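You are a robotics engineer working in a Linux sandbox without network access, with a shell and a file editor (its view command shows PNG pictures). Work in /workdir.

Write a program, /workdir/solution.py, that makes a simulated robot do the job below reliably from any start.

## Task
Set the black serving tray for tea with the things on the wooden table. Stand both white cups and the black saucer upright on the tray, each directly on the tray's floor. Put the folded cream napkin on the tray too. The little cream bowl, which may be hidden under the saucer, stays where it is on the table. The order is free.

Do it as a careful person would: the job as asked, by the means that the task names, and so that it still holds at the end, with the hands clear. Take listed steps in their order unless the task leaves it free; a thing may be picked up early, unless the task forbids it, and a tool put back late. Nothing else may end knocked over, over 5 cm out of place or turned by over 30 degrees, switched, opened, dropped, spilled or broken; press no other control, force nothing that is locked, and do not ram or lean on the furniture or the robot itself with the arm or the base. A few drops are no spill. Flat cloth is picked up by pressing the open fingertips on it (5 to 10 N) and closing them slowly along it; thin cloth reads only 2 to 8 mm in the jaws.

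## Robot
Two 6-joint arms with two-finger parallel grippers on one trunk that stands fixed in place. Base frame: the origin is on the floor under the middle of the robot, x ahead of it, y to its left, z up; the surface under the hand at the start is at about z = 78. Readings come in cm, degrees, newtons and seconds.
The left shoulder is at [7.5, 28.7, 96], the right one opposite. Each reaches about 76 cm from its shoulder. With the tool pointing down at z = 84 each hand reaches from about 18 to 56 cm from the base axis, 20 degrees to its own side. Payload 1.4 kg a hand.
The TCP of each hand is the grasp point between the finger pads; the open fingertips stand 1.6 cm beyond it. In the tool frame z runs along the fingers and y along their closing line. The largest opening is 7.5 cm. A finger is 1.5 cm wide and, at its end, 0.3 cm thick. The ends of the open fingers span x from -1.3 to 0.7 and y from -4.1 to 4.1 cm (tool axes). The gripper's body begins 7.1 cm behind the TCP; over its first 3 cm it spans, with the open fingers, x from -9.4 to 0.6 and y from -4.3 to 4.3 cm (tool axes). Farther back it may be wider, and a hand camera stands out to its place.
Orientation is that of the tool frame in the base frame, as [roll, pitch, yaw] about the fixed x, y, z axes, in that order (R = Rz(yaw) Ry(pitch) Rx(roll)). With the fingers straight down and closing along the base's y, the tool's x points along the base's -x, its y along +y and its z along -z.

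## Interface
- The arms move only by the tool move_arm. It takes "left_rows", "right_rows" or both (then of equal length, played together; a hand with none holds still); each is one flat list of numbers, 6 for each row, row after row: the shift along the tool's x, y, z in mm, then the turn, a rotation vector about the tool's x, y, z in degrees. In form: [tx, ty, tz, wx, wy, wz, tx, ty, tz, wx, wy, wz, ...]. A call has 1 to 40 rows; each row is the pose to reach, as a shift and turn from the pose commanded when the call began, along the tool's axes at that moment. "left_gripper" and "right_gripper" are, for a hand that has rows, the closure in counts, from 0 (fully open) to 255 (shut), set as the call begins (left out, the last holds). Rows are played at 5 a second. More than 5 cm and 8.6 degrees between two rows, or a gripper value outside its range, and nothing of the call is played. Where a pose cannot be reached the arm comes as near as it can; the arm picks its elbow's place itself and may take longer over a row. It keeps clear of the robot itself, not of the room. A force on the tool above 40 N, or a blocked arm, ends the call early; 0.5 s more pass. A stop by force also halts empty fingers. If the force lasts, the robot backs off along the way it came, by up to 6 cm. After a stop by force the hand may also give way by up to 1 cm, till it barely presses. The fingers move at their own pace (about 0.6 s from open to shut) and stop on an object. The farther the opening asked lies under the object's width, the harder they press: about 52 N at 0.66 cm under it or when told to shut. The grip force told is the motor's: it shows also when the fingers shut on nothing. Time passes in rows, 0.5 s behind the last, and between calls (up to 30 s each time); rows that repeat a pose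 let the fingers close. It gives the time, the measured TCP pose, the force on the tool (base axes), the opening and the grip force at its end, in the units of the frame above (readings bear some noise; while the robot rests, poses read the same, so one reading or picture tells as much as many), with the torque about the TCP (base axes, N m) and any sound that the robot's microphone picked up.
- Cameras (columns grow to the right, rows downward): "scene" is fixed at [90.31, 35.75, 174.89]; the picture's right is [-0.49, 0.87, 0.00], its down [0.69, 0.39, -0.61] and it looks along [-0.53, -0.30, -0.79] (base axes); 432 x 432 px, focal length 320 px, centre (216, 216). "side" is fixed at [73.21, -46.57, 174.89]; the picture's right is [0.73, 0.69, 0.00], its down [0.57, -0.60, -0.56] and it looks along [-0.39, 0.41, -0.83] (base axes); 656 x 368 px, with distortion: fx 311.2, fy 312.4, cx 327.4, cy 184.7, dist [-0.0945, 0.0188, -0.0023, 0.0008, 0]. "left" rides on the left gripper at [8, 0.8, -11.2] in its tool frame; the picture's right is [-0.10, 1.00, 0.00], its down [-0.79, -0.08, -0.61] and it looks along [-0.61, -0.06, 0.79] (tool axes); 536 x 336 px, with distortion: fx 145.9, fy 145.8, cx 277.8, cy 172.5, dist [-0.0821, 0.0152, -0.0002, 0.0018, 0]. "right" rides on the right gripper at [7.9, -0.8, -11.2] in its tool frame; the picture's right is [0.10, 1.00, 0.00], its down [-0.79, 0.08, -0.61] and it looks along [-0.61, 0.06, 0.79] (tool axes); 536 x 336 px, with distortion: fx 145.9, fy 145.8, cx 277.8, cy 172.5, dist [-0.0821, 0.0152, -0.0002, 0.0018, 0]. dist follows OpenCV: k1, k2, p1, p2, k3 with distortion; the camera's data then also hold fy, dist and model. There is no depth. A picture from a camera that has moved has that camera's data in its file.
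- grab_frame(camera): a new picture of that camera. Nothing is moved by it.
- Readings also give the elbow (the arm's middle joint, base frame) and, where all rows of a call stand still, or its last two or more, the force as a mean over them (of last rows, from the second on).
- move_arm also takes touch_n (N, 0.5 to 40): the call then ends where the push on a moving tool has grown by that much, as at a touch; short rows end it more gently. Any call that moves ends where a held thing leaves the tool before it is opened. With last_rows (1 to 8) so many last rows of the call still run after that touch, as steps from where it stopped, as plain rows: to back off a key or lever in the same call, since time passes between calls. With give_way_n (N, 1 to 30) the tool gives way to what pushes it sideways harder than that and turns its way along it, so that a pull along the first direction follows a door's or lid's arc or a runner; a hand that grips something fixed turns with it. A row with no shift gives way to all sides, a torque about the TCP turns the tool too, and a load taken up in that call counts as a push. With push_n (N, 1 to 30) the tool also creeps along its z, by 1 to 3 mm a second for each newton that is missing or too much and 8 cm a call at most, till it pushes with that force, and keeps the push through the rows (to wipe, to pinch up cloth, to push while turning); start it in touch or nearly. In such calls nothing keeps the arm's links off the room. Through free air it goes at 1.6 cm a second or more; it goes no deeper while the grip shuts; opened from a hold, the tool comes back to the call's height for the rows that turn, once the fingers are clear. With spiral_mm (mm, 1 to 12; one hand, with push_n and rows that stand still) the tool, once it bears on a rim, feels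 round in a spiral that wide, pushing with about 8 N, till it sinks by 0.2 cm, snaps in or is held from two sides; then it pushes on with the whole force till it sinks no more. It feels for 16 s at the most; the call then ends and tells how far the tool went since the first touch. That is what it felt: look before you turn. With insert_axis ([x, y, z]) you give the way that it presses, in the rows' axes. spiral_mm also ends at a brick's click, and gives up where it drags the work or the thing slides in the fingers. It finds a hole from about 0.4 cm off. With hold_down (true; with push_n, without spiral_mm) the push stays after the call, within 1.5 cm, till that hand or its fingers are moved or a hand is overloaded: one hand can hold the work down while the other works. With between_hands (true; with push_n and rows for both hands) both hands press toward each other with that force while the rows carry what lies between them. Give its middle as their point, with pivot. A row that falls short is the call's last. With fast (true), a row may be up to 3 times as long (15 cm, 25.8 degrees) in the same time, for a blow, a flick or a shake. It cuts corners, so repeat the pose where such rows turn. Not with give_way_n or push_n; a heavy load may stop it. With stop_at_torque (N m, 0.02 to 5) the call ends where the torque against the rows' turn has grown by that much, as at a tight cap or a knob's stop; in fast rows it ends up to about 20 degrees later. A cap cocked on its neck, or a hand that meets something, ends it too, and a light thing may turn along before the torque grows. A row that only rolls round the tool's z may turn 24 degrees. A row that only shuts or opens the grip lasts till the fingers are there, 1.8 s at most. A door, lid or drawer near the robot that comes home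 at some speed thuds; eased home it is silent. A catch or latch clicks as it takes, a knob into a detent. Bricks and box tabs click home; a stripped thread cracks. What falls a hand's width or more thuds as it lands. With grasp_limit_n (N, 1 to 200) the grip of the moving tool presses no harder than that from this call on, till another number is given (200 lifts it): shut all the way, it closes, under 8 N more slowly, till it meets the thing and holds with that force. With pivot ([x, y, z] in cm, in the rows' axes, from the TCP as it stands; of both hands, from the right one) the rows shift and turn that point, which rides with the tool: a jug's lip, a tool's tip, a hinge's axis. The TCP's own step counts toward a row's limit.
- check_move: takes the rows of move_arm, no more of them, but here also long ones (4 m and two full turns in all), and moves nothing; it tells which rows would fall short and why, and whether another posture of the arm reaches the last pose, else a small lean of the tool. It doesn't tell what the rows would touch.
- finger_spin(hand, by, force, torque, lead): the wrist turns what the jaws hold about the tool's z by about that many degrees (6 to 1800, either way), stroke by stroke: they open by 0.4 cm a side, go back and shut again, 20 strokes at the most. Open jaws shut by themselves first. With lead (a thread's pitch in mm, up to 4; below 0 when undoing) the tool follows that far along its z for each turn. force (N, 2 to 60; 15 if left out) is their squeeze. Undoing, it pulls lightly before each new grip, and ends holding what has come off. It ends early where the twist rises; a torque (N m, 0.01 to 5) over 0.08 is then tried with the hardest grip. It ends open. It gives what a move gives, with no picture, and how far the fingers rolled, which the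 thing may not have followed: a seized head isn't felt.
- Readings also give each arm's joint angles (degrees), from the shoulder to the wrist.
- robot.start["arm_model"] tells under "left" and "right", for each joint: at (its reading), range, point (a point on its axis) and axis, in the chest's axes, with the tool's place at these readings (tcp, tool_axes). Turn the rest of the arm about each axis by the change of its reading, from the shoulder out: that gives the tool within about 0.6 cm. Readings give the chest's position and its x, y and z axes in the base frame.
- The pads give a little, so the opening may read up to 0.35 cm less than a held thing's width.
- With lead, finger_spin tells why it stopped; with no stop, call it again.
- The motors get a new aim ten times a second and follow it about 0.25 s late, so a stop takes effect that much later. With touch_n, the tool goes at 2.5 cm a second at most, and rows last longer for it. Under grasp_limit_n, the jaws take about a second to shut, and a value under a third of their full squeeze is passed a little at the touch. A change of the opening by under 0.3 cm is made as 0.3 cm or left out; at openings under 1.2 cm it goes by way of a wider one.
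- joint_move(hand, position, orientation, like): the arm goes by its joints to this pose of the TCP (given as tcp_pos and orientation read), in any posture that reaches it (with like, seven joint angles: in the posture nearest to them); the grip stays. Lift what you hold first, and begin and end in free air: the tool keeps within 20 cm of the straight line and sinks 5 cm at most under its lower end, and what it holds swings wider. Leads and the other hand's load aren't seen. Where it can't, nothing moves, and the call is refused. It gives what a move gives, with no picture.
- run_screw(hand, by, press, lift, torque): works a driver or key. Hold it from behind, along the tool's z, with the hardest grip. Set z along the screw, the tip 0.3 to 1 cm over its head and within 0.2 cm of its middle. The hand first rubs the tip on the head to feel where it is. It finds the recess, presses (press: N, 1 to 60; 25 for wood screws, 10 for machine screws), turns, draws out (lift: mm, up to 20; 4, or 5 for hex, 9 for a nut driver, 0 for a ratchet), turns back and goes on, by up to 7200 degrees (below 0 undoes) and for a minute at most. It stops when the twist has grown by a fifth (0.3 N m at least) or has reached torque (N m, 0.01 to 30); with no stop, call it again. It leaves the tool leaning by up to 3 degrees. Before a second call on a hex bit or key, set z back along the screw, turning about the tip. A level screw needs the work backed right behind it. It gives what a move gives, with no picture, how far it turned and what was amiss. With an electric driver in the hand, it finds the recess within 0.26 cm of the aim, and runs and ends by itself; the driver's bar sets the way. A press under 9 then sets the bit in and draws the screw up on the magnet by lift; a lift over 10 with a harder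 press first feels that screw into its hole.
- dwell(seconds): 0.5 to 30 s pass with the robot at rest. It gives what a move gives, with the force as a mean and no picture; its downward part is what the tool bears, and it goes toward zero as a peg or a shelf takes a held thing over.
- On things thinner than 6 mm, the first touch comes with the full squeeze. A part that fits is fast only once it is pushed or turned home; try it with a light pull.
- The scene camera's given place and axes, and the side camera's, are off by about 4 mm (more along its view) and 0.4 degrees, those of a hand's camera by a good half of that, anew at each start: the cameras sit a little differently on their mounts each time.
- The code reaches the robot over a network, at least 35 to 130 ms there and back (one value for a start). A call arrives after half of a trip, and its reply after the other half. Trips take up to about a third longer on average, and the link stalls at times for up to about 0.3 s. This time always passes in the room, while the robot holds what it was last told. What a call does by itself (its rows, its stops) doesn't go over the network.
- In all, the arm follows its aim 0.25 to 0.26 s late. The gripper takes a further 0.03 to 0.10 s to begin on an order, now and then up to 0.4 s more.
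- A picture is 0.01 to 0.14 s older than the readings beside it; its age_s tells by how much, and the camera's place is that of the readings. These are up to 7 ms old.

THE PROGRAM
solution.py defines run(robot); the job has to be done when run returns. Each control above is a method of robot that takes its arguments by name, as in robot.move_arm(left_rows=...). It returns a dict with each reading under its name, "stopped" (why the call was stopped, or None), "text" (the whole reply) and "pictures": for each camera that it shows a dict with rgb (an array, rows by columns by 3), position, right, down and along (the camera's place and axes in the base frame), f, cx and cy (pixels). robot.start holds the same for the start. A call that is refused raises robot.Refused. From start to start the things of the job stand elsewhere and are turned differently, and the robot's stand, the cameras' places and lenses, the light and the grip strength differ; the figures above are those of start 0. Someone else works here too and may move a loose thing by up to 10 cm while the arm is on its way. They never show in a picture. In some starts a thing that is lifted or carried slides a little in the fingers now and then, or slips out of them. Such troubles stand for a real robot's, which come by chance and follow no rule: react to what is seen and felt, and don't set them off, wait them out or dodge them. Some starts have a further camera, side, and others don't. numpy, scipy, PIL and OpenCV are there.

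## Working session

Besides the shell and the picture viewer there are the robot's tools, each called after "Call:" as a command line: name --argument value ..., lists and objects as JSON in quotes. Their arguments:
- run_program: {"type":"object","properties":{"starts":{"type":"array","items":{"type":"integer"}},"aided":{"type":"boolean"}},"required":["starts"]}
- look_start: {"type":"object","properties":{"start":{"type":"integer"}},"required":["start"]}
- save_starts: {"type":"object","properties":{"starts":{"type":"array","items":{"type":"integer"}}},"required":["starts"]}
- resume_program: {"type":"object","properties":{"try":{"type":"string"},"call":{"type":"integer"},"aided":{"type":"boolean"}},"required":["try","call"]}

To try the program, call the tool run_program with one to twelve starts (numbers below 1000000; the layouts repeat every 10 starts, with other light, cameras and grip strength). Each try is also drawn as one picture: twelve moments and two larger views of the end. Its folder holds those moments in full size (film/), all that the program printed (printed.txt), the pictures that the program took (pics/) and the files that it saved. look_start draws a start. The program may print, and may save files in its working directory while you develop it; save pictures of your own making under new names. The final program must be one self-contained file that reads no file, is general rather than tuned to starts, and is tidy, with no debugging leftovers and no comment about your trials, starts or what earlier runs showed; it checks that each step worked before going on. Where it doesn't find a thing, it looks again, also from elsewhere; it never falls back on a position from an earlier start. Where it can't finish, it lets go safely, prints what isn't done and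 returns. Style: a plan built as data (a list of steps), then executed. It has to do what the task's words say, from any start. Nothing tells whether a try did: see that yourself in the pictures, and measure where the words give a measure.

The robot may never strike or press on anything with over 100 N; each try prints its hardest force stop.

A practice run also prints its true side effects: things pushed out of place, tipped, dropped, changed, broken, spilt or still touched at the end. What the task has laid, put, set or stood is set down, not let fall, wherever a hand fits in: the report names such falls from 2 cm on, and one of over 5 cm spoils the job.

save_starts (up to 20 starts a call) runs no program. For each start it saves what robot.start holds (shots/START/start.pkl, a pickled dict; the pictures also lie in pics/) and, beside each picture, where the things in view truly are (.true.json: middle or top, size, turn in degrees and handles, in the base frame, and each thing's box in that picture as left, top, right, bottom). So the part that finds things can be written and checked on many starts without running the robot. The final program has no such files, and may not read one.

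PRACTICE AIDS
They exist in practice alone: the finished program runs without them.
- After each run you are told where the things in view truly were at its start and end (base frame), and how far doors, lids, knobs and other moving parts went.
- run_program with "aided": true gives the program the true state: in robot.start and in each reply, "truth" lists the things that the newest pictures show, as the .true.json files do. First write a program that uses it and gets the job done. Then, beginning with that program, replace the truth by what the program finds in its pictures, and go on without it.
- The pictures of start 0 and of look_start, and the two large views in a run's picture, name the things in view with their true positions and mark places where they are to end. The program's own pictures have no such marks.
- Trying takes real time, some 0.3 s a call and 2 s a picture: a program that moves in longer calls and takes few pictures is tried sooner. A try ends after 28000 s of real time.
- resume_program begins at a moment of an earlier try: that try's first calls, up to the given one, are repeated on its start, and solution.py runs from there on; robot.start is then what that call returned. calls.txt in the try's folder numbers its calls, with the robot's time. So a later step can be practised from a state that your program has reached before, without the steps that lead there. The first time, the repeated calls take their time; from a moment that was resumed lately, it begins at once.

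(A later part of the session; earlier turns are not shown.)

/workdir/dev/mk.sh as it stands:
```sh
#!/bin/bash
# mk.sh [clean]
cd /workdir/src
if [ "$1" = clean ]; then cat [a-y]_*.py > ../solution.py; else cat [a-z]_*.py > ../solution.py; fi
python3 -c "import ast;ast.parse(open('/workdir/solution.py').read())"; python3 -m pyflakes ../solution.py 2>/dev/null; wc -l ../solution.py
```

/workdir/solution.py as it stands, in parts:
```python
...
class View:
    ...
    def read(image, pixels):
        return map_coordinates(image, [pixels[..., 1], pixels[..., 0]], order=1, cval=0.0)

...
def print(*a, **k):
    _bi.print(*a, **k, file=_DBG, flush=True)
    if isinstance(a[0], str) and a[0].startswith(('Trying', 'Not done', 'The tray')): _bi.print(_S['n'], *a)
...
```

Call:
run_program --starts '[252,253,254,255,256,257,258,259,260,261]' --aided true

```text
start 252: the program ran to its end; ended at 256 s after 100 calls; force stops 0; side effects: none; picture: runs/043_start252/film.png
truly, at the start (base frame, cm): saucer middle [48.0, -40.0, 82.1], turned -90.0 degrees; tray top [47.1, -0.5, 78.3], turned 14.0 degrees; small cup middle [48.3, 26.9, 81.1], turned 13.0 degrees; large cup middle [32.7, -42.9, 81.4], turned 74.0 degrees; napkin middle [67.9, -33.9, 78.2], its own corners [[66.5, -22.8, 78.1], [67.8, -23.4, 78.4], [66.4, -23.3, 78.2], [68.6, -22.9, 78.2]], 27% lying open; serving tray middle [47.1, -0.5, 79.2], turned 14.0 degrees; tasting bowl middle [48.0, -40.0, 79.5], turned -90.0 degrees
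truly, at the end (base frame, cm): saucer middle [56.1, -3.3, 79.4], turned -53.0 degrees; tray top [47.1, -0.5, 78.3], turned 14.0 degrees; small cup middle [56.0, 9.6, 81.4], turned -50.0 degrees; large cup middle [39.6, -8.7, 81.7], turned 69.0 degrees; napkin middle [39.4, 4.5, 78.8], its own corners [[32.8, -4.2, 78.4], [31.2, -2.0, 78.7], [32.5, -3.3, 78.5], [31.6, -2.6, 78.5]], 25% lying open; teaspoon middle [16.5, 61.5, 86.7], turned -4.0 degrees; teaspoon middle [17.0, 66.2, 86.7], turned 3.0 degrees; tasting bowl middle [48.0, -40.0, 79.5], turned -89.0 degrees; sugar bowl lid middle [49.5, 63.5, 93.6], turned -90.0 degrees; sugar bowl middle [49.5, 63.5, 89.2], turned -90.0 degrees; tea box middle [17.0, 79.0, 125.9], turned -1.0 degrees
100 The tray is set.

start 253: the program ran to its end; ended at 301 s after 117 calls; force stops 0; side effects: none; picture: runs/043_start253/film.png
truly, at the start (base frame, cm): saucer middle [53.0, -40.0, 82.1], turned -90.0 degrees; tray top [50.5, -3.7, 78.3], turned 1.0 degrees; small cup middle [43.0, 26.1, 81.1], turned -143.0 degrees; large cup middle [28.3, -32.3, 81.4], turned 7.0 degrees; napkin middle [72.9, -33.9, 78.2], its own corners [[71.5, -22.8, 78.1], [72.8, -23.4, 78.4], [71.4, -23.3, 78.2], [73.6, -22.9, 78.2]], 27% lying open; serving tray middle [50.5, -3.7, 79.2], turned 1.0 degrees; tasting bowl middle [53.0, -40.0, 79.5], turned -90.0 degrees
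truly, at the end (base frame, cm): saucer middle [58.7, -9.2, 79.4], turned -65.0 degrees; tray top [50.5, -3.7, 78.3], turned 1.0 degrees; small cup middle [58.9, 5.6, 81.4], turned 134.0 degrees; large cup middle [42.3, -10.4, 81.7], turned 46.0 degrees; napkin middle [43.6, 1.4, 78.8], its own corners [[36.2, -5.9, 78.4], [35.0, -3.9, 78.7], [36.0, -5.3, 78.5], [34.5, -3.9, 78.5]], 24% lying open; teaspoon middle [21.5, 61.5, 86.7], turned -4.0 degrees; teaspoon middle [22.0, 66.2, 86.7], turned 3.0 degrees; tasting bowl middle [53.0, -40.0, 79.5], turned -90.0 degrees; sugar bowl lid middle [54.5, 63.5, 93.6], turned -90.0 degrees; sugar bowl middle [54.5, 63.5, 89.2], turned -90.0 degrees
94 Trying to stand the second cup on the tray: the hand does not see the cup where it was.
117 The tray is set.

start 254: the program ran to its end; ended at 312 s after 121 calls; force stops 0; side effects: none; picture: runs/043_start254/film.png
truly, at the start (base frame, cm): saucer middle [53.0, -35.0, 82.1], turned -90.0 degrees; tray top [40.4, 6.2, 78.3], turned 175.0 degrees; small cup middle [58.3, 33.3, 81.1], turned -147.0 degrees; large cup middle [32.7, -26.4, 81.4], turned -37.0 degrees; napkin middle [72.9, -28.9, 78.2], its own corners [[71.5, -17.8, 78.1], [72.8, -18.4, 78.4], [71.4, -18.3, 78.2], [73.6, -17.9, 78.2]], 27% lying open; serving tray middle [40.4, 6.2, 79.2], turned 175.0 degrees; tasting bowl middle [53.0, -35.0, 79.5], turned -90.0 degrees
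truly, at the end (base frame, cm): saucer middle [47.5, 0.9, 79.4], turned -40.0 degrees; tray top [40.4, 6.2, 78.3], turned 175.0 degrees; small cup middle [53.0, 12.2, 81.4], turned -95.0 degrees; large cup middle [31.4, 0.6, 81.7], turned -42.0 degrees; napkin middle [35.3, 14.6, 79.0], its own corners [[26.3, 8.8, 78.4], [26.7, 9.6, 78.7], [27.3, 8.6, 78.5], [25.7, 10.6, 78.5]], 22% lying open; teaspoon middle [21.5, 66.5, 86.7], turned -4.0 degrees; teaspoon middle [22.0, 71.2, 86.7], turned 3.0 degrees; tasting bowl middle [53.0, -35.0, 79.5], turned -90.0 degrees; sugar bowl lid middle [54.5, 68.5, 93.6], turned -90.0 degrees; sugar bowl middle [54.5, 68.5, 89.2], turned -90.0 degrees
121 The tray is set.

start 255: the program ran to its end; ended at 331 s after 123 calls; force stops 0; side effects: none; picture: runs/043_start255/film.png
truly, at the start (base frame, cm): saucer middle [53.0, -40.0, 82.1], turned -90.0 degrees; tray top [52.8, -5.1, 78.3], turned -174.0 degrees; small cup middle [52.3, 26.6, 81.1], turned 104.0 degrees; large cup middle [33.0, -31.4, 81.4], turned -108.0 degrees; napkin middle [72.9, -33.9, 78.2], its own corners [[71.5, -22.8, 78.1], [72.8, -23.4, 78.4], [71.4, -23.3, 78.2], [73.6, -22.9, 78.2]], 27% lying open; serving tray middle [52.8, -5.1, 79.2], turned -174.0 degrees; tasting bowl middle [53.0, -40.0, 79.5], turned -90.0 degrees
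truly, at the end (base frame, cm): saucer middle [61.2, -9.0, 79.4], turned -42.0 degrees; tray top [52.8, -5.1, 78.3], turned -174.0 degrees; small cup middle [63.4, 5.0, 81.4], turned 43.0 degrees; large cup middle [44.7, -13.3, 81.7], turned -104.0 degrees; napkin middle [46.7, 2.2, 78.8], its own corners [[39.3, -5.3, 78.4], [38.2, -3.2, 78.7], [38.9, -4.3, 78.5], [38.1, -3.6, 78.5]], 24% lying open; teaspoon middle [21.5, 61.5, 86.7], turned -4.0 degrees; teaspoon middle [22.0, 66.2, 86.7], turned 3.0 degrees; tasting bowl middle [53.0, -40.0, 79.5], turned -89.0 degrees; sugar bowl middle [54.5, 63.5, 89.2], turned -90.0 degrees
123 The tray is set.

start 256: the program ran to its end; ended at 326 s after 129 calls; force stops 0; side effects: none; picture: runs/043_start256/film.png
truly, at the start (base frame, cm): saucer middle [53.0, -35.0, 82.1], turned -90.0 degrees; tray top [56.3, 3.6, 78.3], turned 176.0 degrees; small cup middle [38.8, 31.5, 81.1], turned -83.0 degrees; large cup middle [32.9, -28.6, 81.4], turned 158.0 degrees; napkin middle [72.9, -28.9, 78.2], its own corners [[71.5, -17.8, 78.1], [72.8, -18.4, 78.4], [71.4, -18.3, 78.2], [73.6, -17.9, 78.2]], 27% lying open; serving tray middle [56.3, 3.6, 79.2], turned 176.0 degrees; tasting bowl middle [53.0, -35.0, 79.5], turned -90.0 degrees
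truly, at the end (base frame, cm): saucer middle [65.3, 7.6, 79.4], turned -102.0 degrees; tray top [56.3, 3.6, 78.3], turned 176.0 degrees; small cup middle [49.1, 9.7, 81.4], turned -55.0 degrees; large cup middle [62.5, -6.4, 81.7], turned -150.0 degrees; napkin middle [49.7, -2.1, 78.7], its own corners [[39.9, -6.6, 78.4], [40.0, -5.4, 78.7], [40.5, -6.5, 78.5], [39.5, -4.8, 78.7]], 24% lying open; teaspoon middle [21.5, 66.5, 86.7], turned -4.0 degrees; teaspoon middle [22.0, 71.2, 86.7], turned 3.0 degrees; tasting bowl middle [53.0, -35.0, 79.5], turned -91.0 degrees; sugar bowl lid middle [54.5, 68.5, 93.6], turned -90.0 degrees; sugar bowl middle [54.5, 68.5, 89.2], turned -90.0 degrees
87 Trying to stand the first cup on the tray: the hand does not see the cup where it was.
129 The tray is set.

start 257: the program ran to its end; ended at 326 s after 125 calls; force stops 0; side effects: none; picture: runs/043_start257/film.png
truly, at the start (base frame, cm): saucer middle [53.0, -40.0, 82.1], turned -90.0 degrees; tray top [41.9, -5.4, 78.3], turned -95.0 degrees; small cup middle [43.8, 27.2, 81.1], turned -82.0 degrees; large cup middle [34.2, -36.4, 81.4], turned -27.0 degrees; napkin middle [72.9, -33.9, 78.2], its own corners [[71.5, -22.8, 78.1], [72.8, -23.4, 78.4], [71.4, -23.3, 78.2], [73.6, -22.9, 78.2]], 27% lying open; serving tray middle [41.9, -5.4, 79.2], turned -95.0 degrees; tasting bowl middle [53.0, -40.0, 79.5], turned -90.0 degrees
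truly, at the end (base frame, cm): saucer middle [47.3, 0.4, 79.4], turned -80.0 degrees; tray top [41.9, -5.4, 78.3], turned -95.0 degrees; small cup middle [34.1, 7.3, 81.4], turned -148.0 degrees; large cup middle [35.5, -4.7, 81.7], turned -29.0 degrees; napkin middle [41.2, -15.6, 78.7], its own corners [[32.1, -21.5, 78.4], [31.9, -19.9, 78.7], [32.5, -21.1, 78.5], [31.4, -19.7, 78.5]], 25% lying open; teaspoon middle [21.5, 61.5, 86.7], turned -4.0 degrees; teaspoon middle [22.0, 66.2, 86.7], turned 3.0 degrees; tasting bowl middle [53.0, -40.0, 79.5], turned -90.0 degrees; sugar bowl lid middle [54.5, 63.5, 93.6], turned -90.0 degrees; sugar bowl middle [54.5, 63.5, 89.2], turned -90.0 degrees
72 Trying to stand the first cup on the tray: the hand does not see the cup where it was.
82 Trying to stand the first cup on the tray: the right arm stopped: stopped in row 6 (right hand): the held thing left the tool; the commanded pose is now the measured one.
125 The tray is set.

start 258: the program ran to its end; ended at 289 s after 109 calls; force stops 0; side effects: none; picture: runs/043_start258/film.png
truly, at the start (base frame, cm): saucer middle [53.0, -40.0, 82.1], turned -90.0 degrees; tray top [58.2, -3.8, 78.3], turned -9.0 degrees; small cup middle [43.3, 36.6, 81.1], turned -170.0 degrees; large cup middle [36.5, -38.0, 81.4], turned 60.0 degrees; napkin middle [72.9, -33.9, 78.2], its own corners [[71.5, -22.8, 78.1], [72.8, -23.4, 78.4], [71.4, -23.3, 78.2], [73.6, -22.9, 78.2]], 27% lying open; serving tray middle [58.2, -3.8, 79.2], turned -9.0 degrees; tasting bowl middle [53.0, -40.0, 79.5], turned -90.0 degrees
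truly, at the end (base frame, cm): saucer middle [67.2, 0.3, 79.4], turned -115.0 degrees; tray top [58.2, -3.8, 78.3], turned -9.0 degrees; small cup middle [48.6, 3.9, 81.4], turned -160.0 degrees; large cup middle [67.7, -12.0, 81.7], turned 43.0 degrees; napkin middle [50.4, -9.9, 78.6], its own corners [[40.4, -14.6, 78.4], [40.2, -12.6, 78.8], [40.6, -14.0, 78.5], [39.8, -12.6, 78.5]], 27% lying open; teaspoon middle [21.5, 61.5, 86.7], turned -4.0 degrees; teaspoon middle [22.0, 66.2, 86.7], turned 3.0 degrees; tasting bowl middle [53.0, -40.0, 79.5], turned -90.0 degrees; sugar bowl lid middle [54.5, 63.5, 93.6], turned -90.0 degrees; sugar bowl middle [54.5, 63.5, 89.2], turned -90.0 degrees
109 The tray is set.

start 259: the program ran to its end; ended at 348 s after 133 calls; force stops 0; side effects: none; picture: runs/043_start259/film.png
truly, at the start (base frame, cm): saucer middle [53.0, -35.0, 82.1], turned -90.0 degrees; tray top [44.6, 0.8, 78.3], turned -82.0 degrees; small cup middle [39.5, 41.7, 81.1], turned 90.0 degrees; large cup middle [27.2, -41.5, 81.4], turned 138.0 degrees; napkin middle [72.9, -28.9, 78.2], its own corners [[71.5, -17.8, 78.1], [72.8, -18.4, 78.4], [71.4, -18.3, 78.2], [73.6, -17.9, 78.2]], 27% lying open; serving tray middle [44.6, 0.8, 79.2], turned -82.0 degrees; tasting bowl middle [53.0, -35.0, 79.5], turned -90.0 degrees
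truly, at the end (base frame, cm): saucer middle [48.3, 7.1, 79.4], turned -53.0 degrees; tray top [44.6, 0.8, 78.3], turned -82.0 degrees; small cup middle [35.7, 12.6, 81.4], turned 28.0 degrees; large cup middle [34.9, -1.4, 81.7], turned -101.0 degrees; napkin middle [44.0, -8.1, 78.7], its own corners [[36.4, -16.1, 78.4], [36.2, -14.8, 78.7], [36.9, -15.6, 78.5], [35.5, -14.4, 78.5]], 25% lying open; teaspoon middle [21.5, 66.5, 86.7], turned -4.0 degrees; teaspoon middle [22.0, 71.2, 86.7], turned 3.0 degrees; tasting bowl middle [53.0, -35.0, 79.5], turned -90.0 degrees; sugar bowl lid middle [54.5, 68.5, 93.6], turned -90.0 degrees; sugar bowl middle [54.5, 68.5, 89.2], turned -90.0 degrees
9 Trying to stand the saucer on the tray: the hand does not see the saucer where it was.
105 Trying to stand the second cup on the tray: the right arm stopped: stopped in row 6 (right hand): the held thing left the tool; the commanded pose is now the measured one.
112 Trying to stand the second cup on the tray: the cup's handle is not where it seemed to be.
133 The tray is set.

start 260: the program ran to its end; ended at 377 s after 139 calls; force stops 0; side effects: none; picture: runs/043_start260/film.png
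truly, at the start (base frame, cm): saucer middle [53.0, -30.0, 82.1], turned -90.0 degrees; tray top [44.5, 11.0, 78.3], turned -11.0 degrees; small cup middle [42.1, 47.3, 81.1], turned 54.0 degrees; large cup middle [32.7, -29.5, 81.4], turned 135.0 degrees; napkin middle [72.9, -23.9, 78.2], its own corners [[71.5, -12.8, 78.1], [72.8, -13.4, 78.4], [71.4, -13.3, 78.2], [73.6, -12.9, 78.2]], 27% lying open; serving tray middle [44.5, 11.0, 79.2], turned -11.0 degrees; tasting bowl middle [53.0, -30.0, 79.5], turned -90.0 degrees
truly, at the end (base frame, cm): saucer middle [53.3, 14.4, 79.4], turned -30.0 degrees; tray top [44.5, 11.0, 78.3], turned -11.0 degrees; small cup middle [38.1, 19.5, 81.4], turned 64.0 degrees; large cup middle [52.3, 2.6, 81.7], turned 144.0 degrees; napkin middle [37.6, 5.4, 78.7], its own corners [[27.7, 1.1, 78.4], [27.8, 2.1, 78.7], [28.1, 1.0, 78.5], [27.2, 3.0, 78.5]], 25% lying open; teaspoon middle [21.5, 71.5, 86.7], turned -4.0 degrees; teaspoon middle [22.0, 76.2, 86.7], turned 3.0 degrees; tasting bowl middle [53.0, -30.0, 79.5], turned -90.0 degrees
113 Trying to stand the second cup on the tray: the left arm stopped: stopped in row 7 (left hand): the held thing left the tool; the commanded pose is now the measured one.
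139 The tray is set.

start 261: the program ran to its end; ended at 254 s after 107 calls; force stops 0; side effects: none; picture: runs/043_start261/film.png
truly, at the start (base frame, cm): saucer middle [48.0, -40.0, 82.1], turned -90.0 degrees; tray top [37.9, -3.9, 78.3], turned -88.0 degrees; small cup middle [44.5, 30.2, 81.1], turned 136.0 degrees; large cup middle [28.0, -46.1, 81.4], turned 123.0 degrees; napkin middle [67.9, -33.9, 78.2], its own corners [[66.5, -22.7, 78.1], [67.8, -23.4, 78.4], [66.4, -23.3, 78.2], [68.6, -22.9, 78.2]], 27% lying open; serving tray middle [37.9, -3.9, 79.2], turned -88.0 degrees; tasting bowl middle [48.0, -40.0, 79.5], turned -90.0 degrees
truly, at the end (base frame, cm): saucer middle [43.9, -12.0, 79.4], turned -78.0 degrees; tray top [37.9, -3.9, 78.3], turned -88.0 degrees; small cup middle [42.4, 7.2, 81.4], turned 152.0 degrees; large cup middle [29.2, -14.5, 81.7], turned 129.0 degrees; napkin middle [30.4, 1.4, 78.9], its own corners [[24.9, 9.8, 78.4], [26.4, 10.6, 78.7], [25.0, 9.8, 78.5], [26.7, 10.2, 78.5]], 22% lying open; teaspoon middle [16.5, 61.5, 86.7], turned -4.0 degrees; teaspoon middle [17.0, 66.2, 86.7], turned 3.0 degrees; tasting bowl middle [48.0, -40.0, 79.5], turned -89.0 degrees; sugar bowl lid middle [49.5, 63.5, 93.6], turned -90.0 degrees; sugar bowl middle [49.5, 63.5, 89.2], turned -90.0 degrees; tea box middle [17.0, 79.0, 125.9], turned -1.0 degrees
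107 The tray is set.
```

```bash
cd /workdir; cat dev/ends.py; cat dev/ends2.py; for d in runs/043_*; do echo == $d; grep -E "CORNERS|ARRANGE|SLIDE" $d/dbg.txt | tr '\n' ';' | cut -c1-900; echo; done
```

```text
exec(open('/workdir/dev/hs.py').read())
ims=[]
for r in sorted(sum([glob.glob('/workdir/runs/'+p) for p in sys.argv[1:]],[])):
    L=pickle.load(open(f'{r}/log.pkl','rb'))
    p=[e for e in L if e[0]=='pic' and e[2]=='scene'][-1]
    v=View(p[3]); t=true_of(p[4],'serving tray')[0]
    s=400/(length(v.place-t)**-1*v.focal[0]*46)
    im=draw(v,[],scale=s,gamma=0.8); m=(v.project(t)*s).astype(int)+300
    im=np.pad(im,((300,300),(300,300),(0,0)))[m[1]-200:m[1]+200,m[0]-200:m[0]+200].copy()
    cv2.putText(im,r.split('/')[-1]+' %.0f%%'%(100*p[4]['napkin']['lies_open']),(5,20),0,.6,(255,255,0),2); ims.append(im)
save(ims,min(4,(len(ims)+1)//2),'/workdir/pics/m1.png')
import sys,glob,cv2,numpy as np
from PIL import Image
ims=[]
for r in sorted(sum([glob.glob('/workdir/runs/'+p) for p in sys.argv[1:]],[])):
    im=np.array(Image.open(sorted(glob.glob(r+'/film/*.png'))[-1]).convert('RGB'))
    h,w=im.shape[:2]
    c=im[int(h*.3):int(h*.88),int(w*.33):int(w*.91)]
    c=cv2.resize(c,(400,400),interpolation=cv2.INTER_CUBIC); c=(255*(c/255.)**.75).astype(np.uint8)
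    cv2.putText(c,r.split('/')[-1],(5,20),0,.6,(255,255,0),2); ims.append(c)
n=4
while len(ims)%n: ims.append(np.zeros_like(ims[0]))
Image.fromarray(np.vstack([np.hstack(ims[i:i+n]) for i in range(0,len(ims),n)])).save('/workdir/pics/m1.png')
== runs/043_start252
    ARRANGE saucer[56.4 -3.7] napkin[39.4  5. ]y14 cup[ 38.4 -10.4] cup[55.   9.9] gap 1.2;    ARRANGE napkin[39.   5.1]y14 cup[ 38.5 -10.4] cup[55.1 10.4] gap 1.1;    ARRANGE napkin[39.   5.1]y14 cup[ 38.5 -10.4] cup[55.1 10.4] gap 1.1;    ARRANGE cup[39.1 -9.5] cup[55.4 10.2] gap 1.6;    ARRANGE cup[39.1 -9.5] cup[55.4 10.2] gap 1.6;    ARRANGE cup[55.3 10.2] gap 1.6;    ARRANGE cup[55.3 10.2] gap 1.6;

== runs/043_start253
    ARRANGE saucer[59.  -9.1] napkin[44.1  3.1]y1 cup[ 39.9 -11.4] cup[58.9  4.6] gap 1.2;    ARRANGE napkin[43.8  3.1]y2 cup[ 40.1 -11.2] cup[59.1  4.7] gap 1.3;    SLIDE napkin right [ 70.7 -36.7  78.4] [-10. -14.   0.];    ARRANGE napkin[43.9  3.1]y2 cup[ 40.1 -11.2] cup[59.1  4.7] gap 1.3;    ARRANGE napkin[43.9  3.1]y2 cup[ 40.1 -11.2] cup[59.1  4.7] gap 1.3;    ARRANGE cup[ 41.  -11.2] cup[59.2  4.6] gap 1.9;    ARRANGE cup[ 41.  -11.2] cup[59.2  4.6] gap 1.9;    ARRANGE cup[59.9  4.6] gap 2.0;    ARRANGE cup[59.9  4.6] gap 2.0;    ARRANGE cup[59.9  4.5] gap 2.0;    ARRANGE cup[59.9  4.5] gap 2.0;

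== runs/043_start254
    ARRANGE saucer[48.4 -0.1] napkin[35.2 13.7]y355 cup[51.8 13.1] cup[32.2 -0.6] gap 1.2;    ARRANGE napkin[34.6 14.2]y355 cup[52.  13.2] cup[31.6 -0.7] gap 0.9;    SLIDE napkin right [ 71.4 -28.2  78.4] [-6.  4.  0.];    ARRANGE napkin[34.6 14.2]y355 cup[52.1 13.2] cup[31.7 -0.7] gap 0.9;    ARRANGE napkin[34.6 14.2]y355 cup[52.1 13.2] cup[31.7 -0.7] gap 0.9;    CORNERS [[  1.6 -12.8]];    ARRANGE napkin[33.6 13.8]y361 cup[52.5 13.2] cup[31.7 -1.1] gap 0.5;    ARRANGE napkin[33.6 13.8]y361 cup[52.5 13.2] cup[31.7 -1.1] gap 0.5;    SLIDE napkin right [31.7 14.9 78.7] [ 3.2 -1.9  0. ];    CORNERS [[ -2.  -12.8]];    ARRANGE cup[52.1 13.4] cup[31.4  0.1] gap 1.5;    ARRANGE cup[52.1 13.4] cup[31.4  0.1] gap 1.5;    CORNERS [[ -2.4 -12.8]];    ARRANGE cup[30.9  1.2] gap 4.2;    ARRANGE cup[30.9  1.2] gap 4.2;    CORNERS [[ -2.4 -12.8]];

== runs/043_start255
    ARRANGE saucer[61.6 -9.6] napkin[45.6  1.1]y6 cup[61.6  4. ] cup[ 42.8 -13.3] gap 1.2;    ARRANGE napkin[45.2  1.4]y6 cup[60.4  4.3] cup[ 42.8 -13.5] gap 1.0;    SLIDE napkin right [ 70.7 -36.8  78.4] [-10. -14.   0.];    ARRANGE napkin[45.3  1.4]y6 cup[62.   4.3] cup[ 42.9 -13.5] gap 1.0;    ARRANGE napkin[45.3  1.4]y6 cup[62.   4.3] cup[ 42.9 -13.5] gap 1.0;    ARRANGE napkin[45.   1.3]y11 cup[59.5  4.5] cup[ 42.4 -14.2] gap 0.4;    ARRANGE napkin[45.   1.3]y11 cup[59.5  4.5] cup[ 42.4 -14.2] gap 0.4;    SLIDE napkin right [43.7  1.5 78.7] [ 2.8 -0.4 -0. ];    ARRANGE cup[62.4  4.3] cup[ 43.6 -12.6] gap 1.6;    ARRANGE cup[62.4  4.3] cup[ 43.6 -12.6] gap 1.6;    ARRANGE cup[ 44.7 -11.6] gap 4.3;    ARRANGE cup[ 44.7 -11.6] gap 4.3;

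== runs/043_start256
    ARRANGE saucer[65.2  8. ] napkin[49.5 -3.3]y356 cup[63.8 -5.5] cup[46.6 11.3] gap 1.2;    ARRANGE napkin[49.4 -3.5]y356 cup[63.8 -5.9] cup[46.4 11.4] gap 1.1;    SLIDE napkin right [ 71.  -32.   78.4] [-10. -14.   0.];    ARRANGE napkin[49.4 -3.5]y356 cup[63.8 -6. ] cup[46.4 11.5] gap 1.1;    ARRANGE napkin[49.4 -3.5]y356 cup[63.8 -6. ] cup[46.4 11.5] gap 1.1;    ARRANGE napkin[49.3 -3.1]y354 cup[63.8 -5.7] cup[46.5 11.2] gap 1.2;    ARRANGE napkin[49.3 -3.1]y354 cup[63.8 -5.7] cup[46.5 11.2] gap 1.2;    SLIDE napkin right [48.3 -2.5 78.7] [ 2.2 -1.3  0. ];    ARRANGE cup[63.8 -5.8] cup[47.3 10.7] gap 1.5;    ARRANGE cup[63.8 -5.8] cup[47.3 10.7] gap 1.5;    ARRANGE cup[63.8 -5.8] cup[47.3 10.6] gap 1.5;    ARRANGE cup[63.8 -5.8] cup[47.3 10.6] gap 1.5;    ARRANGE cup[48.7 10.2] gap 3.5;    ARRANGE cup[48.7 10.2] gap 3.5;

== runs/043_start257
    ARRANGE saucer[48.1  1. ] napkin[ 41.8 -14.8]y355 cup[35.1 -3.9] cup[36.   7.7] gap 1.7;    ARRANGE napkin[ 41.9 -14.8]y355 cup[35.2 -3.9] cup[35.8  7.7] gap 1.7;    SLIDE napkin right [ 72.6 -32.   78.4] [-8.  8.  0.];    ARRANGE napkin[ 41.8 -14.8]y355 cup[35.2 -4. ] cup[35.8  7.6] gap 1.7;    ARRANGE napkin[ 41.8 -14.8]y355 cup[35.2 -4. ] cup[35.8  7.6] gap 1.7;    ARRANGE cup[35.1 -3.4] cup[35.9  8. ] gap 1.5;    ARRANGE cup[35.1 -3.4] cup[35.9  8. ] gap 1.5;    ARRANGE cup[35.1 -3.4] cup[36.  8.] gap 1.5;    ARRANGE cup[35.1 -3.4] cup[36.  8.] gap 1.5;    ARRANGE cup[35.1 -3.4] cup[35.9  7.9] gap 1.5;    ARRANGE cup[35.1 -3.4] cup[35.9  7.9] gap 1.5;    ARRANGE cup[35.9  8. ] gap 1.4;    ARRANGE cup[35.9  8. ] gap 1.4;

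== runs/043_start258
    ARRANGE saucer[67.2  0.4] napkin[50.9 -9.6]y351 cup[48.9  5.5] cup[ 65.8 -13.2] gap 1.2;    ARRANGE napkin[51.  -9.6]y351 cup[49.2  5.2] cup[ 66.2 -13.1] gap 1.4;    SLIDE napkin right [ 70.8 -36.3  78.4] [-10. -14.   0.];    ARRANGE napkin[51.  -9.6]y351 cup[49.1  5.2] cup[ 66.2 -13.1] gap 1.4;    ARRANGE napkin[51.  -9.6]y351 cup[49.1  5.2] cup[ 66.2 -13.1] gap 1.4;    ARRANGE cup[49.7  4.4] cup[ 66.2 -13. ] gap 1.9;    ARRANGE cup[49.7  4.4] cup[ 66.2 -13. ] gap 1.9;    ARRANGE cup[ 66.3 -13. ] gap 1.9;    ARRANGE cup[ 66.3 -13. ] gap 1.9;

== runs/043_start259
    ARRANGE saucer[47.7  7.1] napkin[45.3 -9.4]y369 cup[34.5 11.1] cup[36.1 -0.5] gap 1.7;    ARRANGE saucer[47.8  7.1] napkin[45.3 -9.4]y369 cup[34.5 11.1] cup[36.1 -0.5] gap 1.7;    ARRANGE napkin[45.3 -9.5]y369 cup[34.7 11.1] cup[36.2 -0.5] gap 1.7;    SLIDE napkin right [ 71.3 -28.   78.4] [-6.  4.  0.];    ARRANGE napkin[45.3 -9.3]y369 cup[34.7 11.2] cup[36.2 -0.3] gap 1.7;    ARRANGE napkin[45.3 -9.3]y369 cup[34.7 11.2] cup[36.2 -0.3] gap 1.7;    ARRANGE cup[35.1 11.7] cup[35.6  0.9] gap 1.1;    ARRANGE cup[35.1 11.7] cup[35.6  0.9] gap 1.1;    ARRANGE cup[35.6  1. ] gap 1.3;    ARRANGE cup[35.6  1. ] gap 1.3;    ARRANGE cup[35.6  1.3] gap 1.3;    ARRANGE cup[35.6  1.3] gap 1.3;    ARRANGE cup[35.6  1.4] gap 1.3;    ARRANGE cup[35.6  1.4] gap 1.3;

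== runs/043_start260
    ARRANGE saucer[53.6 14.7] napkin[37.5  4.7]y349 cup[52.8  1. ] cup[37.8 19.4] gap 1.1;    ARRANGE napkin[36.7  4.9]y350 cup[52.   1.1] cup[36.7 19.8] gap 1.1;    SLIDE napkin right [ 71.5 -22.7  78.4] [-6.  6.  0.];    ARRANGE napkin[37.2  4.6]y350 cup[52.2  0.9] cup[36.9 19.8] gap 1.0;    ARRANGE napkin[37.2  4.6]y350 cup[52.2  0.9] cup[36.9 19.8] gap 1.0;    ARRANGE napkin[36.5  5.1]y173 cup[51.7  1.1] cup[36.5 20.4] gap 0.7;    ARRANGE napkin[36.5  5.1]y173 cup[51.7  1.1] cup[36.5 20.4] gap 0.7;    SLIDE napkin right [35.7  5.4 78.7] [ 2.3 -0.8  0. ];    ARRANGE cup[53.3  1.1] cup[37.1 19.2] gap 1.8;    ARRANGE cup[53.3  1.1] cup[37.1 19.2] gap 1.8;    ARRANGE cup[37.  18.7] gap 3.6;    ARRANGE cup[37.  18.7] gap 3.6;    ARRANGE cup[37.1 18.8] gap 3.6;    ARRANGE cup[37.1 18.8] gap 3.6;

== runs/043_start261
    ARRANGE saucer[ 43.9 -11.9] napkin[30.5  1.8]y272 cup[45.   7.4] cup[ 30.5 -15.3] gap 1.1;    ARRANGE napkin[30.7  1.7]y272 cup[43.6  6.8] cup[ 30.5 -15.1] gap 1.4;    ARRANGE napkin[30.7  1.7]y272 cup[43.6  6.8] cup[ 30.5 -15.1] gap 1.4;    CORNERS [[-3.2 10.8];    ARRANGE cup[43.6  5.9] cup[ 30.5 -14.4] gap 2.2;    ARRANGE cup[43.6  5.9] cup[ 30.5 -14.4] gap 2.2;    CORNERS [[-2.8 11.2]];    ARRANGE cup[ 30.4 -14.8] gap 2.0;    ARRANGE cup[ 30.4 -14.8] gap 2.0;    CORNERS [[-2.8 10.8]];
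```

```bash
cd /workdir; export OMP_NUM_THREADS=1 OPENBLAS_NUM_THREADS=1; python3 dev/ends2.py '043_*'
```

```text
(no output)
```

View /workdir/pics/m1.png

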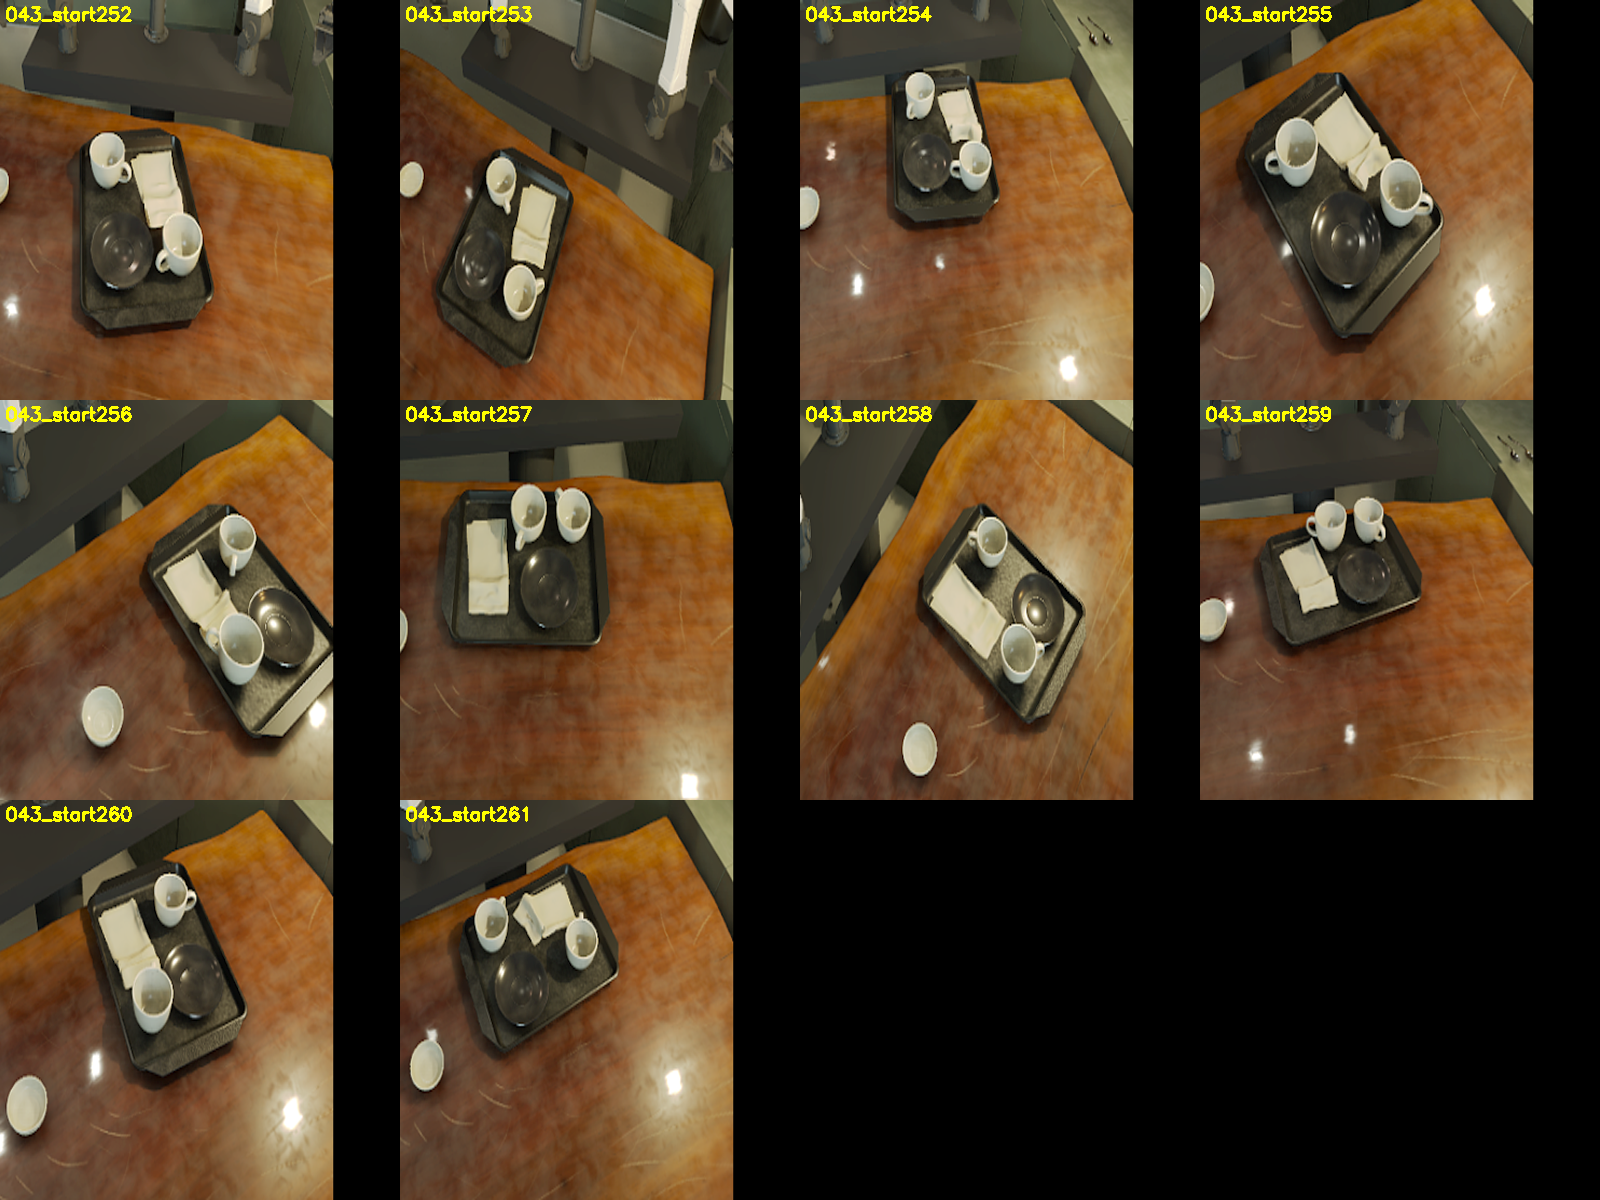

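```bash
cd /workdir; dev/mk.sh clean; rm -rf src_v43; cp -r src src_v43; cp solution.py dev/solution_v43.py; python3 -m pyflakes solution.py; grep -nEi "truth|debug|pickle|open\(|start [0-9]|trial|earlier run|TODO|imwrite|\.save\(" solution.py; grep -n "print(" solution.py; awk 'length>135' solution.py | wc -l; cat src/b_kin.py; python3 - <<'EOF'
import ast,re
s=open('/workdir/solution.py').read()
t=ast.parse(s)
names=[n.name for n in ast.walk(t) if isinstance(n,(ast.FunctionDef,ast.ClassDef))]
names+=[x.id for n in t.body if isinstance(n,ast.Assign) for tt in n.targets for x in ast.walk(tt) if isinstance(x,ast.Name)]
print('used once:',[n for n in set(names) if len(re.findall(r'\b'+n+r'\b',s))<2])
EOF
```

```text
1716 ../solution.py
1709:            print(f"Trying to {step.words if step else 'look at the table'}: {trouble}.")
1714:        print(f"Not done: {step.words}.")
1716:        print("The tray is set.")
0


# ---------------------------------------------------------------- the arms' build

YAW_AXIS = {"left": np.array([6.0, 30.0, 96.0]), "right": np.array([6.0, -30.0, 96.0])}
SHOULDER_OUT, UPPER_ARM, FOREARM, FOREARM_BEND = 2.0, 26.4, 25.224, 13.76
WRIST_LINK = 7.4
TCP_FROM_WRIST = np.array([4.4, 0.0, 16.65])


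def joints_for(hand, tcp, frame):
    """Inverse kinematics: azimuth, shoulder, elbow, wrist pitch, wrist side, roll."""
    x, z = frame[..., 0], frame[..., 2]
    wrist = tcp - frame @ TCP_FROM_WRIST - YAW_AXIS[hand]
    azimuth = np.degrees(np.arctan2(wrist[..., 1], wrist[..., 0]))
    outward, across = heading(azimuth), heading(azimuth + 90)
    side = np.arcsin(np.clip((z * across).sum(-1), -1, 1))
    pitch = np.arctan2(-z[..., 2], (z * outward).sum(-1))
    x0 = -np.sin(pitch)[..., None] * outward - np.cos(pitch)[..., None] * UP
    roll = np.arctan2((x * np.cross(z, x0)).sum(-1), (x * x0).sum(-1))
    out = length(wrist[..., :2]) - WRIST_LINK * np.cos(pitch) - SHOULDER_OUT
    high = wrist[..., 2] + WRIST_LINK * np.sin(pitch)
    bend = np.arccos(np.clip((out ** 2 + high ** 2 - UPPER_ARM ** 2 - FOREARM ** 2)
                             / (2 * UPPER_ARM * FOREARM), -1, 1))
    shoulder = np.arctan2(out, high) - np.arctan2(FOREARM * np.sin(bend), UPPER_ARM + FOREARM * np.cos(bend))
    shoulder, elbow, pitch, side, roll = np.degrees(np.broadcast_arrays(shoulder, bend, pitch, side, roll))
    elbow = elbow + FOREARM_BEND
    return np.stack([azimuth, shoulder, elbow, pitch - shoulder - elbow + 90, side, roll], -1)


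def skeleton(hand, joints):
    """Forward kinematics: the shoulder, elbow, two wrist points and TCP, and the tool's frame."""
    azimuth, shoulder, elbow, wrist, side, roll = joints

    def dipped(angle):
        return np.cos(np.radians(angle)) * heading(azimuth) - np.sin(np.radians(angle)) * UP

    pitch = shoulder + elbow + wrist - 90
    side, roll = np.radians([side, roll])
    z = np.cos(side) * dipped(pitch) + np.sin(side) * heading(azimuth + 90)
    x = np.cos(roll) * dipped(pitch + 90) + np.sin(roll) * np.cross(z, dipped(pitch + 90))
    frame = np.column_stack([x, np.cross(z, x), z])
    links = [YAW_AXIS[hand] + SHOULDER_OUT * heading(azimuth), UPPER_ARM * dipped(shoulder - 90),
             FOREARM * dipped(shoulder + elbow - 90 - FOREARM_BEND), WRIST_LINK * dipped(pitch),
             frame @ TCP_FROM_WRIST]
    return np.cumsum(links, 0), frame


def slack(hand, tcp, frame):
    """Degrees left before a joint ends, or the arm is too stretched or too folded to be trusted."""
    _, _, elbow, wrist, side, roll = np.moveaxis(joints_for(hand, tcp, frame), -1, 0)
    return np.min(np.broadcast_arrays(elbow - 36, 150 - elbow, 84 - abs(wrist), 75 - abs(side), 112 - abs(roll),
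                                      4 * (length((tcp - YAW_AXIS[hand])[..., :2]) - 19)), axis=0)


def overhead(hand, tcp, frame, z, wanted=6):
    """The TCP raised to z, and drawn toward the shoulder as far as the arm needs."""
    inward = YAW_AXIS[hand] - tcp
    inward = np.r_[inward[:2] / length(inward[:2]), 0]
    places = np.r_[tcp[:2], max(z, tcp[2])] + np.arange(20)[:, None] * inward
    return places[np.minimum(slack(hand, places, frame), wanted).argmax()]


def gripper_parts(opening):
    """The gripper as convex clouds in the tool's frame: two fingers, body, housing, camera."""
    finger = np.array([(x, opening / 2 + y, 1.6 - back) for back in np.linspace(0, 7.5, 5)
                       for x in (0.7, -1.3 - 0.35 * back) for y in (0, 0.3 + 0.32 * back)])
    body = grid([0.6, -2.7, -6.0, -9.4], [-4.3, 0, 4.3], [-7.1, -10.1])
    housing = lathe([(4.3, -13.0), (4.3, -18.0)], 8) + (-4.4, 0, 0)
    camera = grid([6.8, 10.2], [-2.2, 2.2], [-10.6, -13.8])
    return [finger, finger * (1, -1, 1), body, housing, camera]


def arm_parts(hand, tcp, frame, opening):
    """A whole arm as convex clouds in the base frame."""
    bones = skeleton(hand, joints_for(hand, tcp, frame))[0]
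    ball = lathe([(4.2, -4.2), (6.0, 0.0), (4.2, 4.2)], 8)
    bones[4] = tcp + frame @ (-4.4, 0, -14)
    return ([np.r_[a + ball, b + ball] for a, b in zip(bones, bones[1:])]
            + [tcp + part @ frame.T for part in gripper_parts(opening)])
used once: []
python3.13: No module named pyflakes
```

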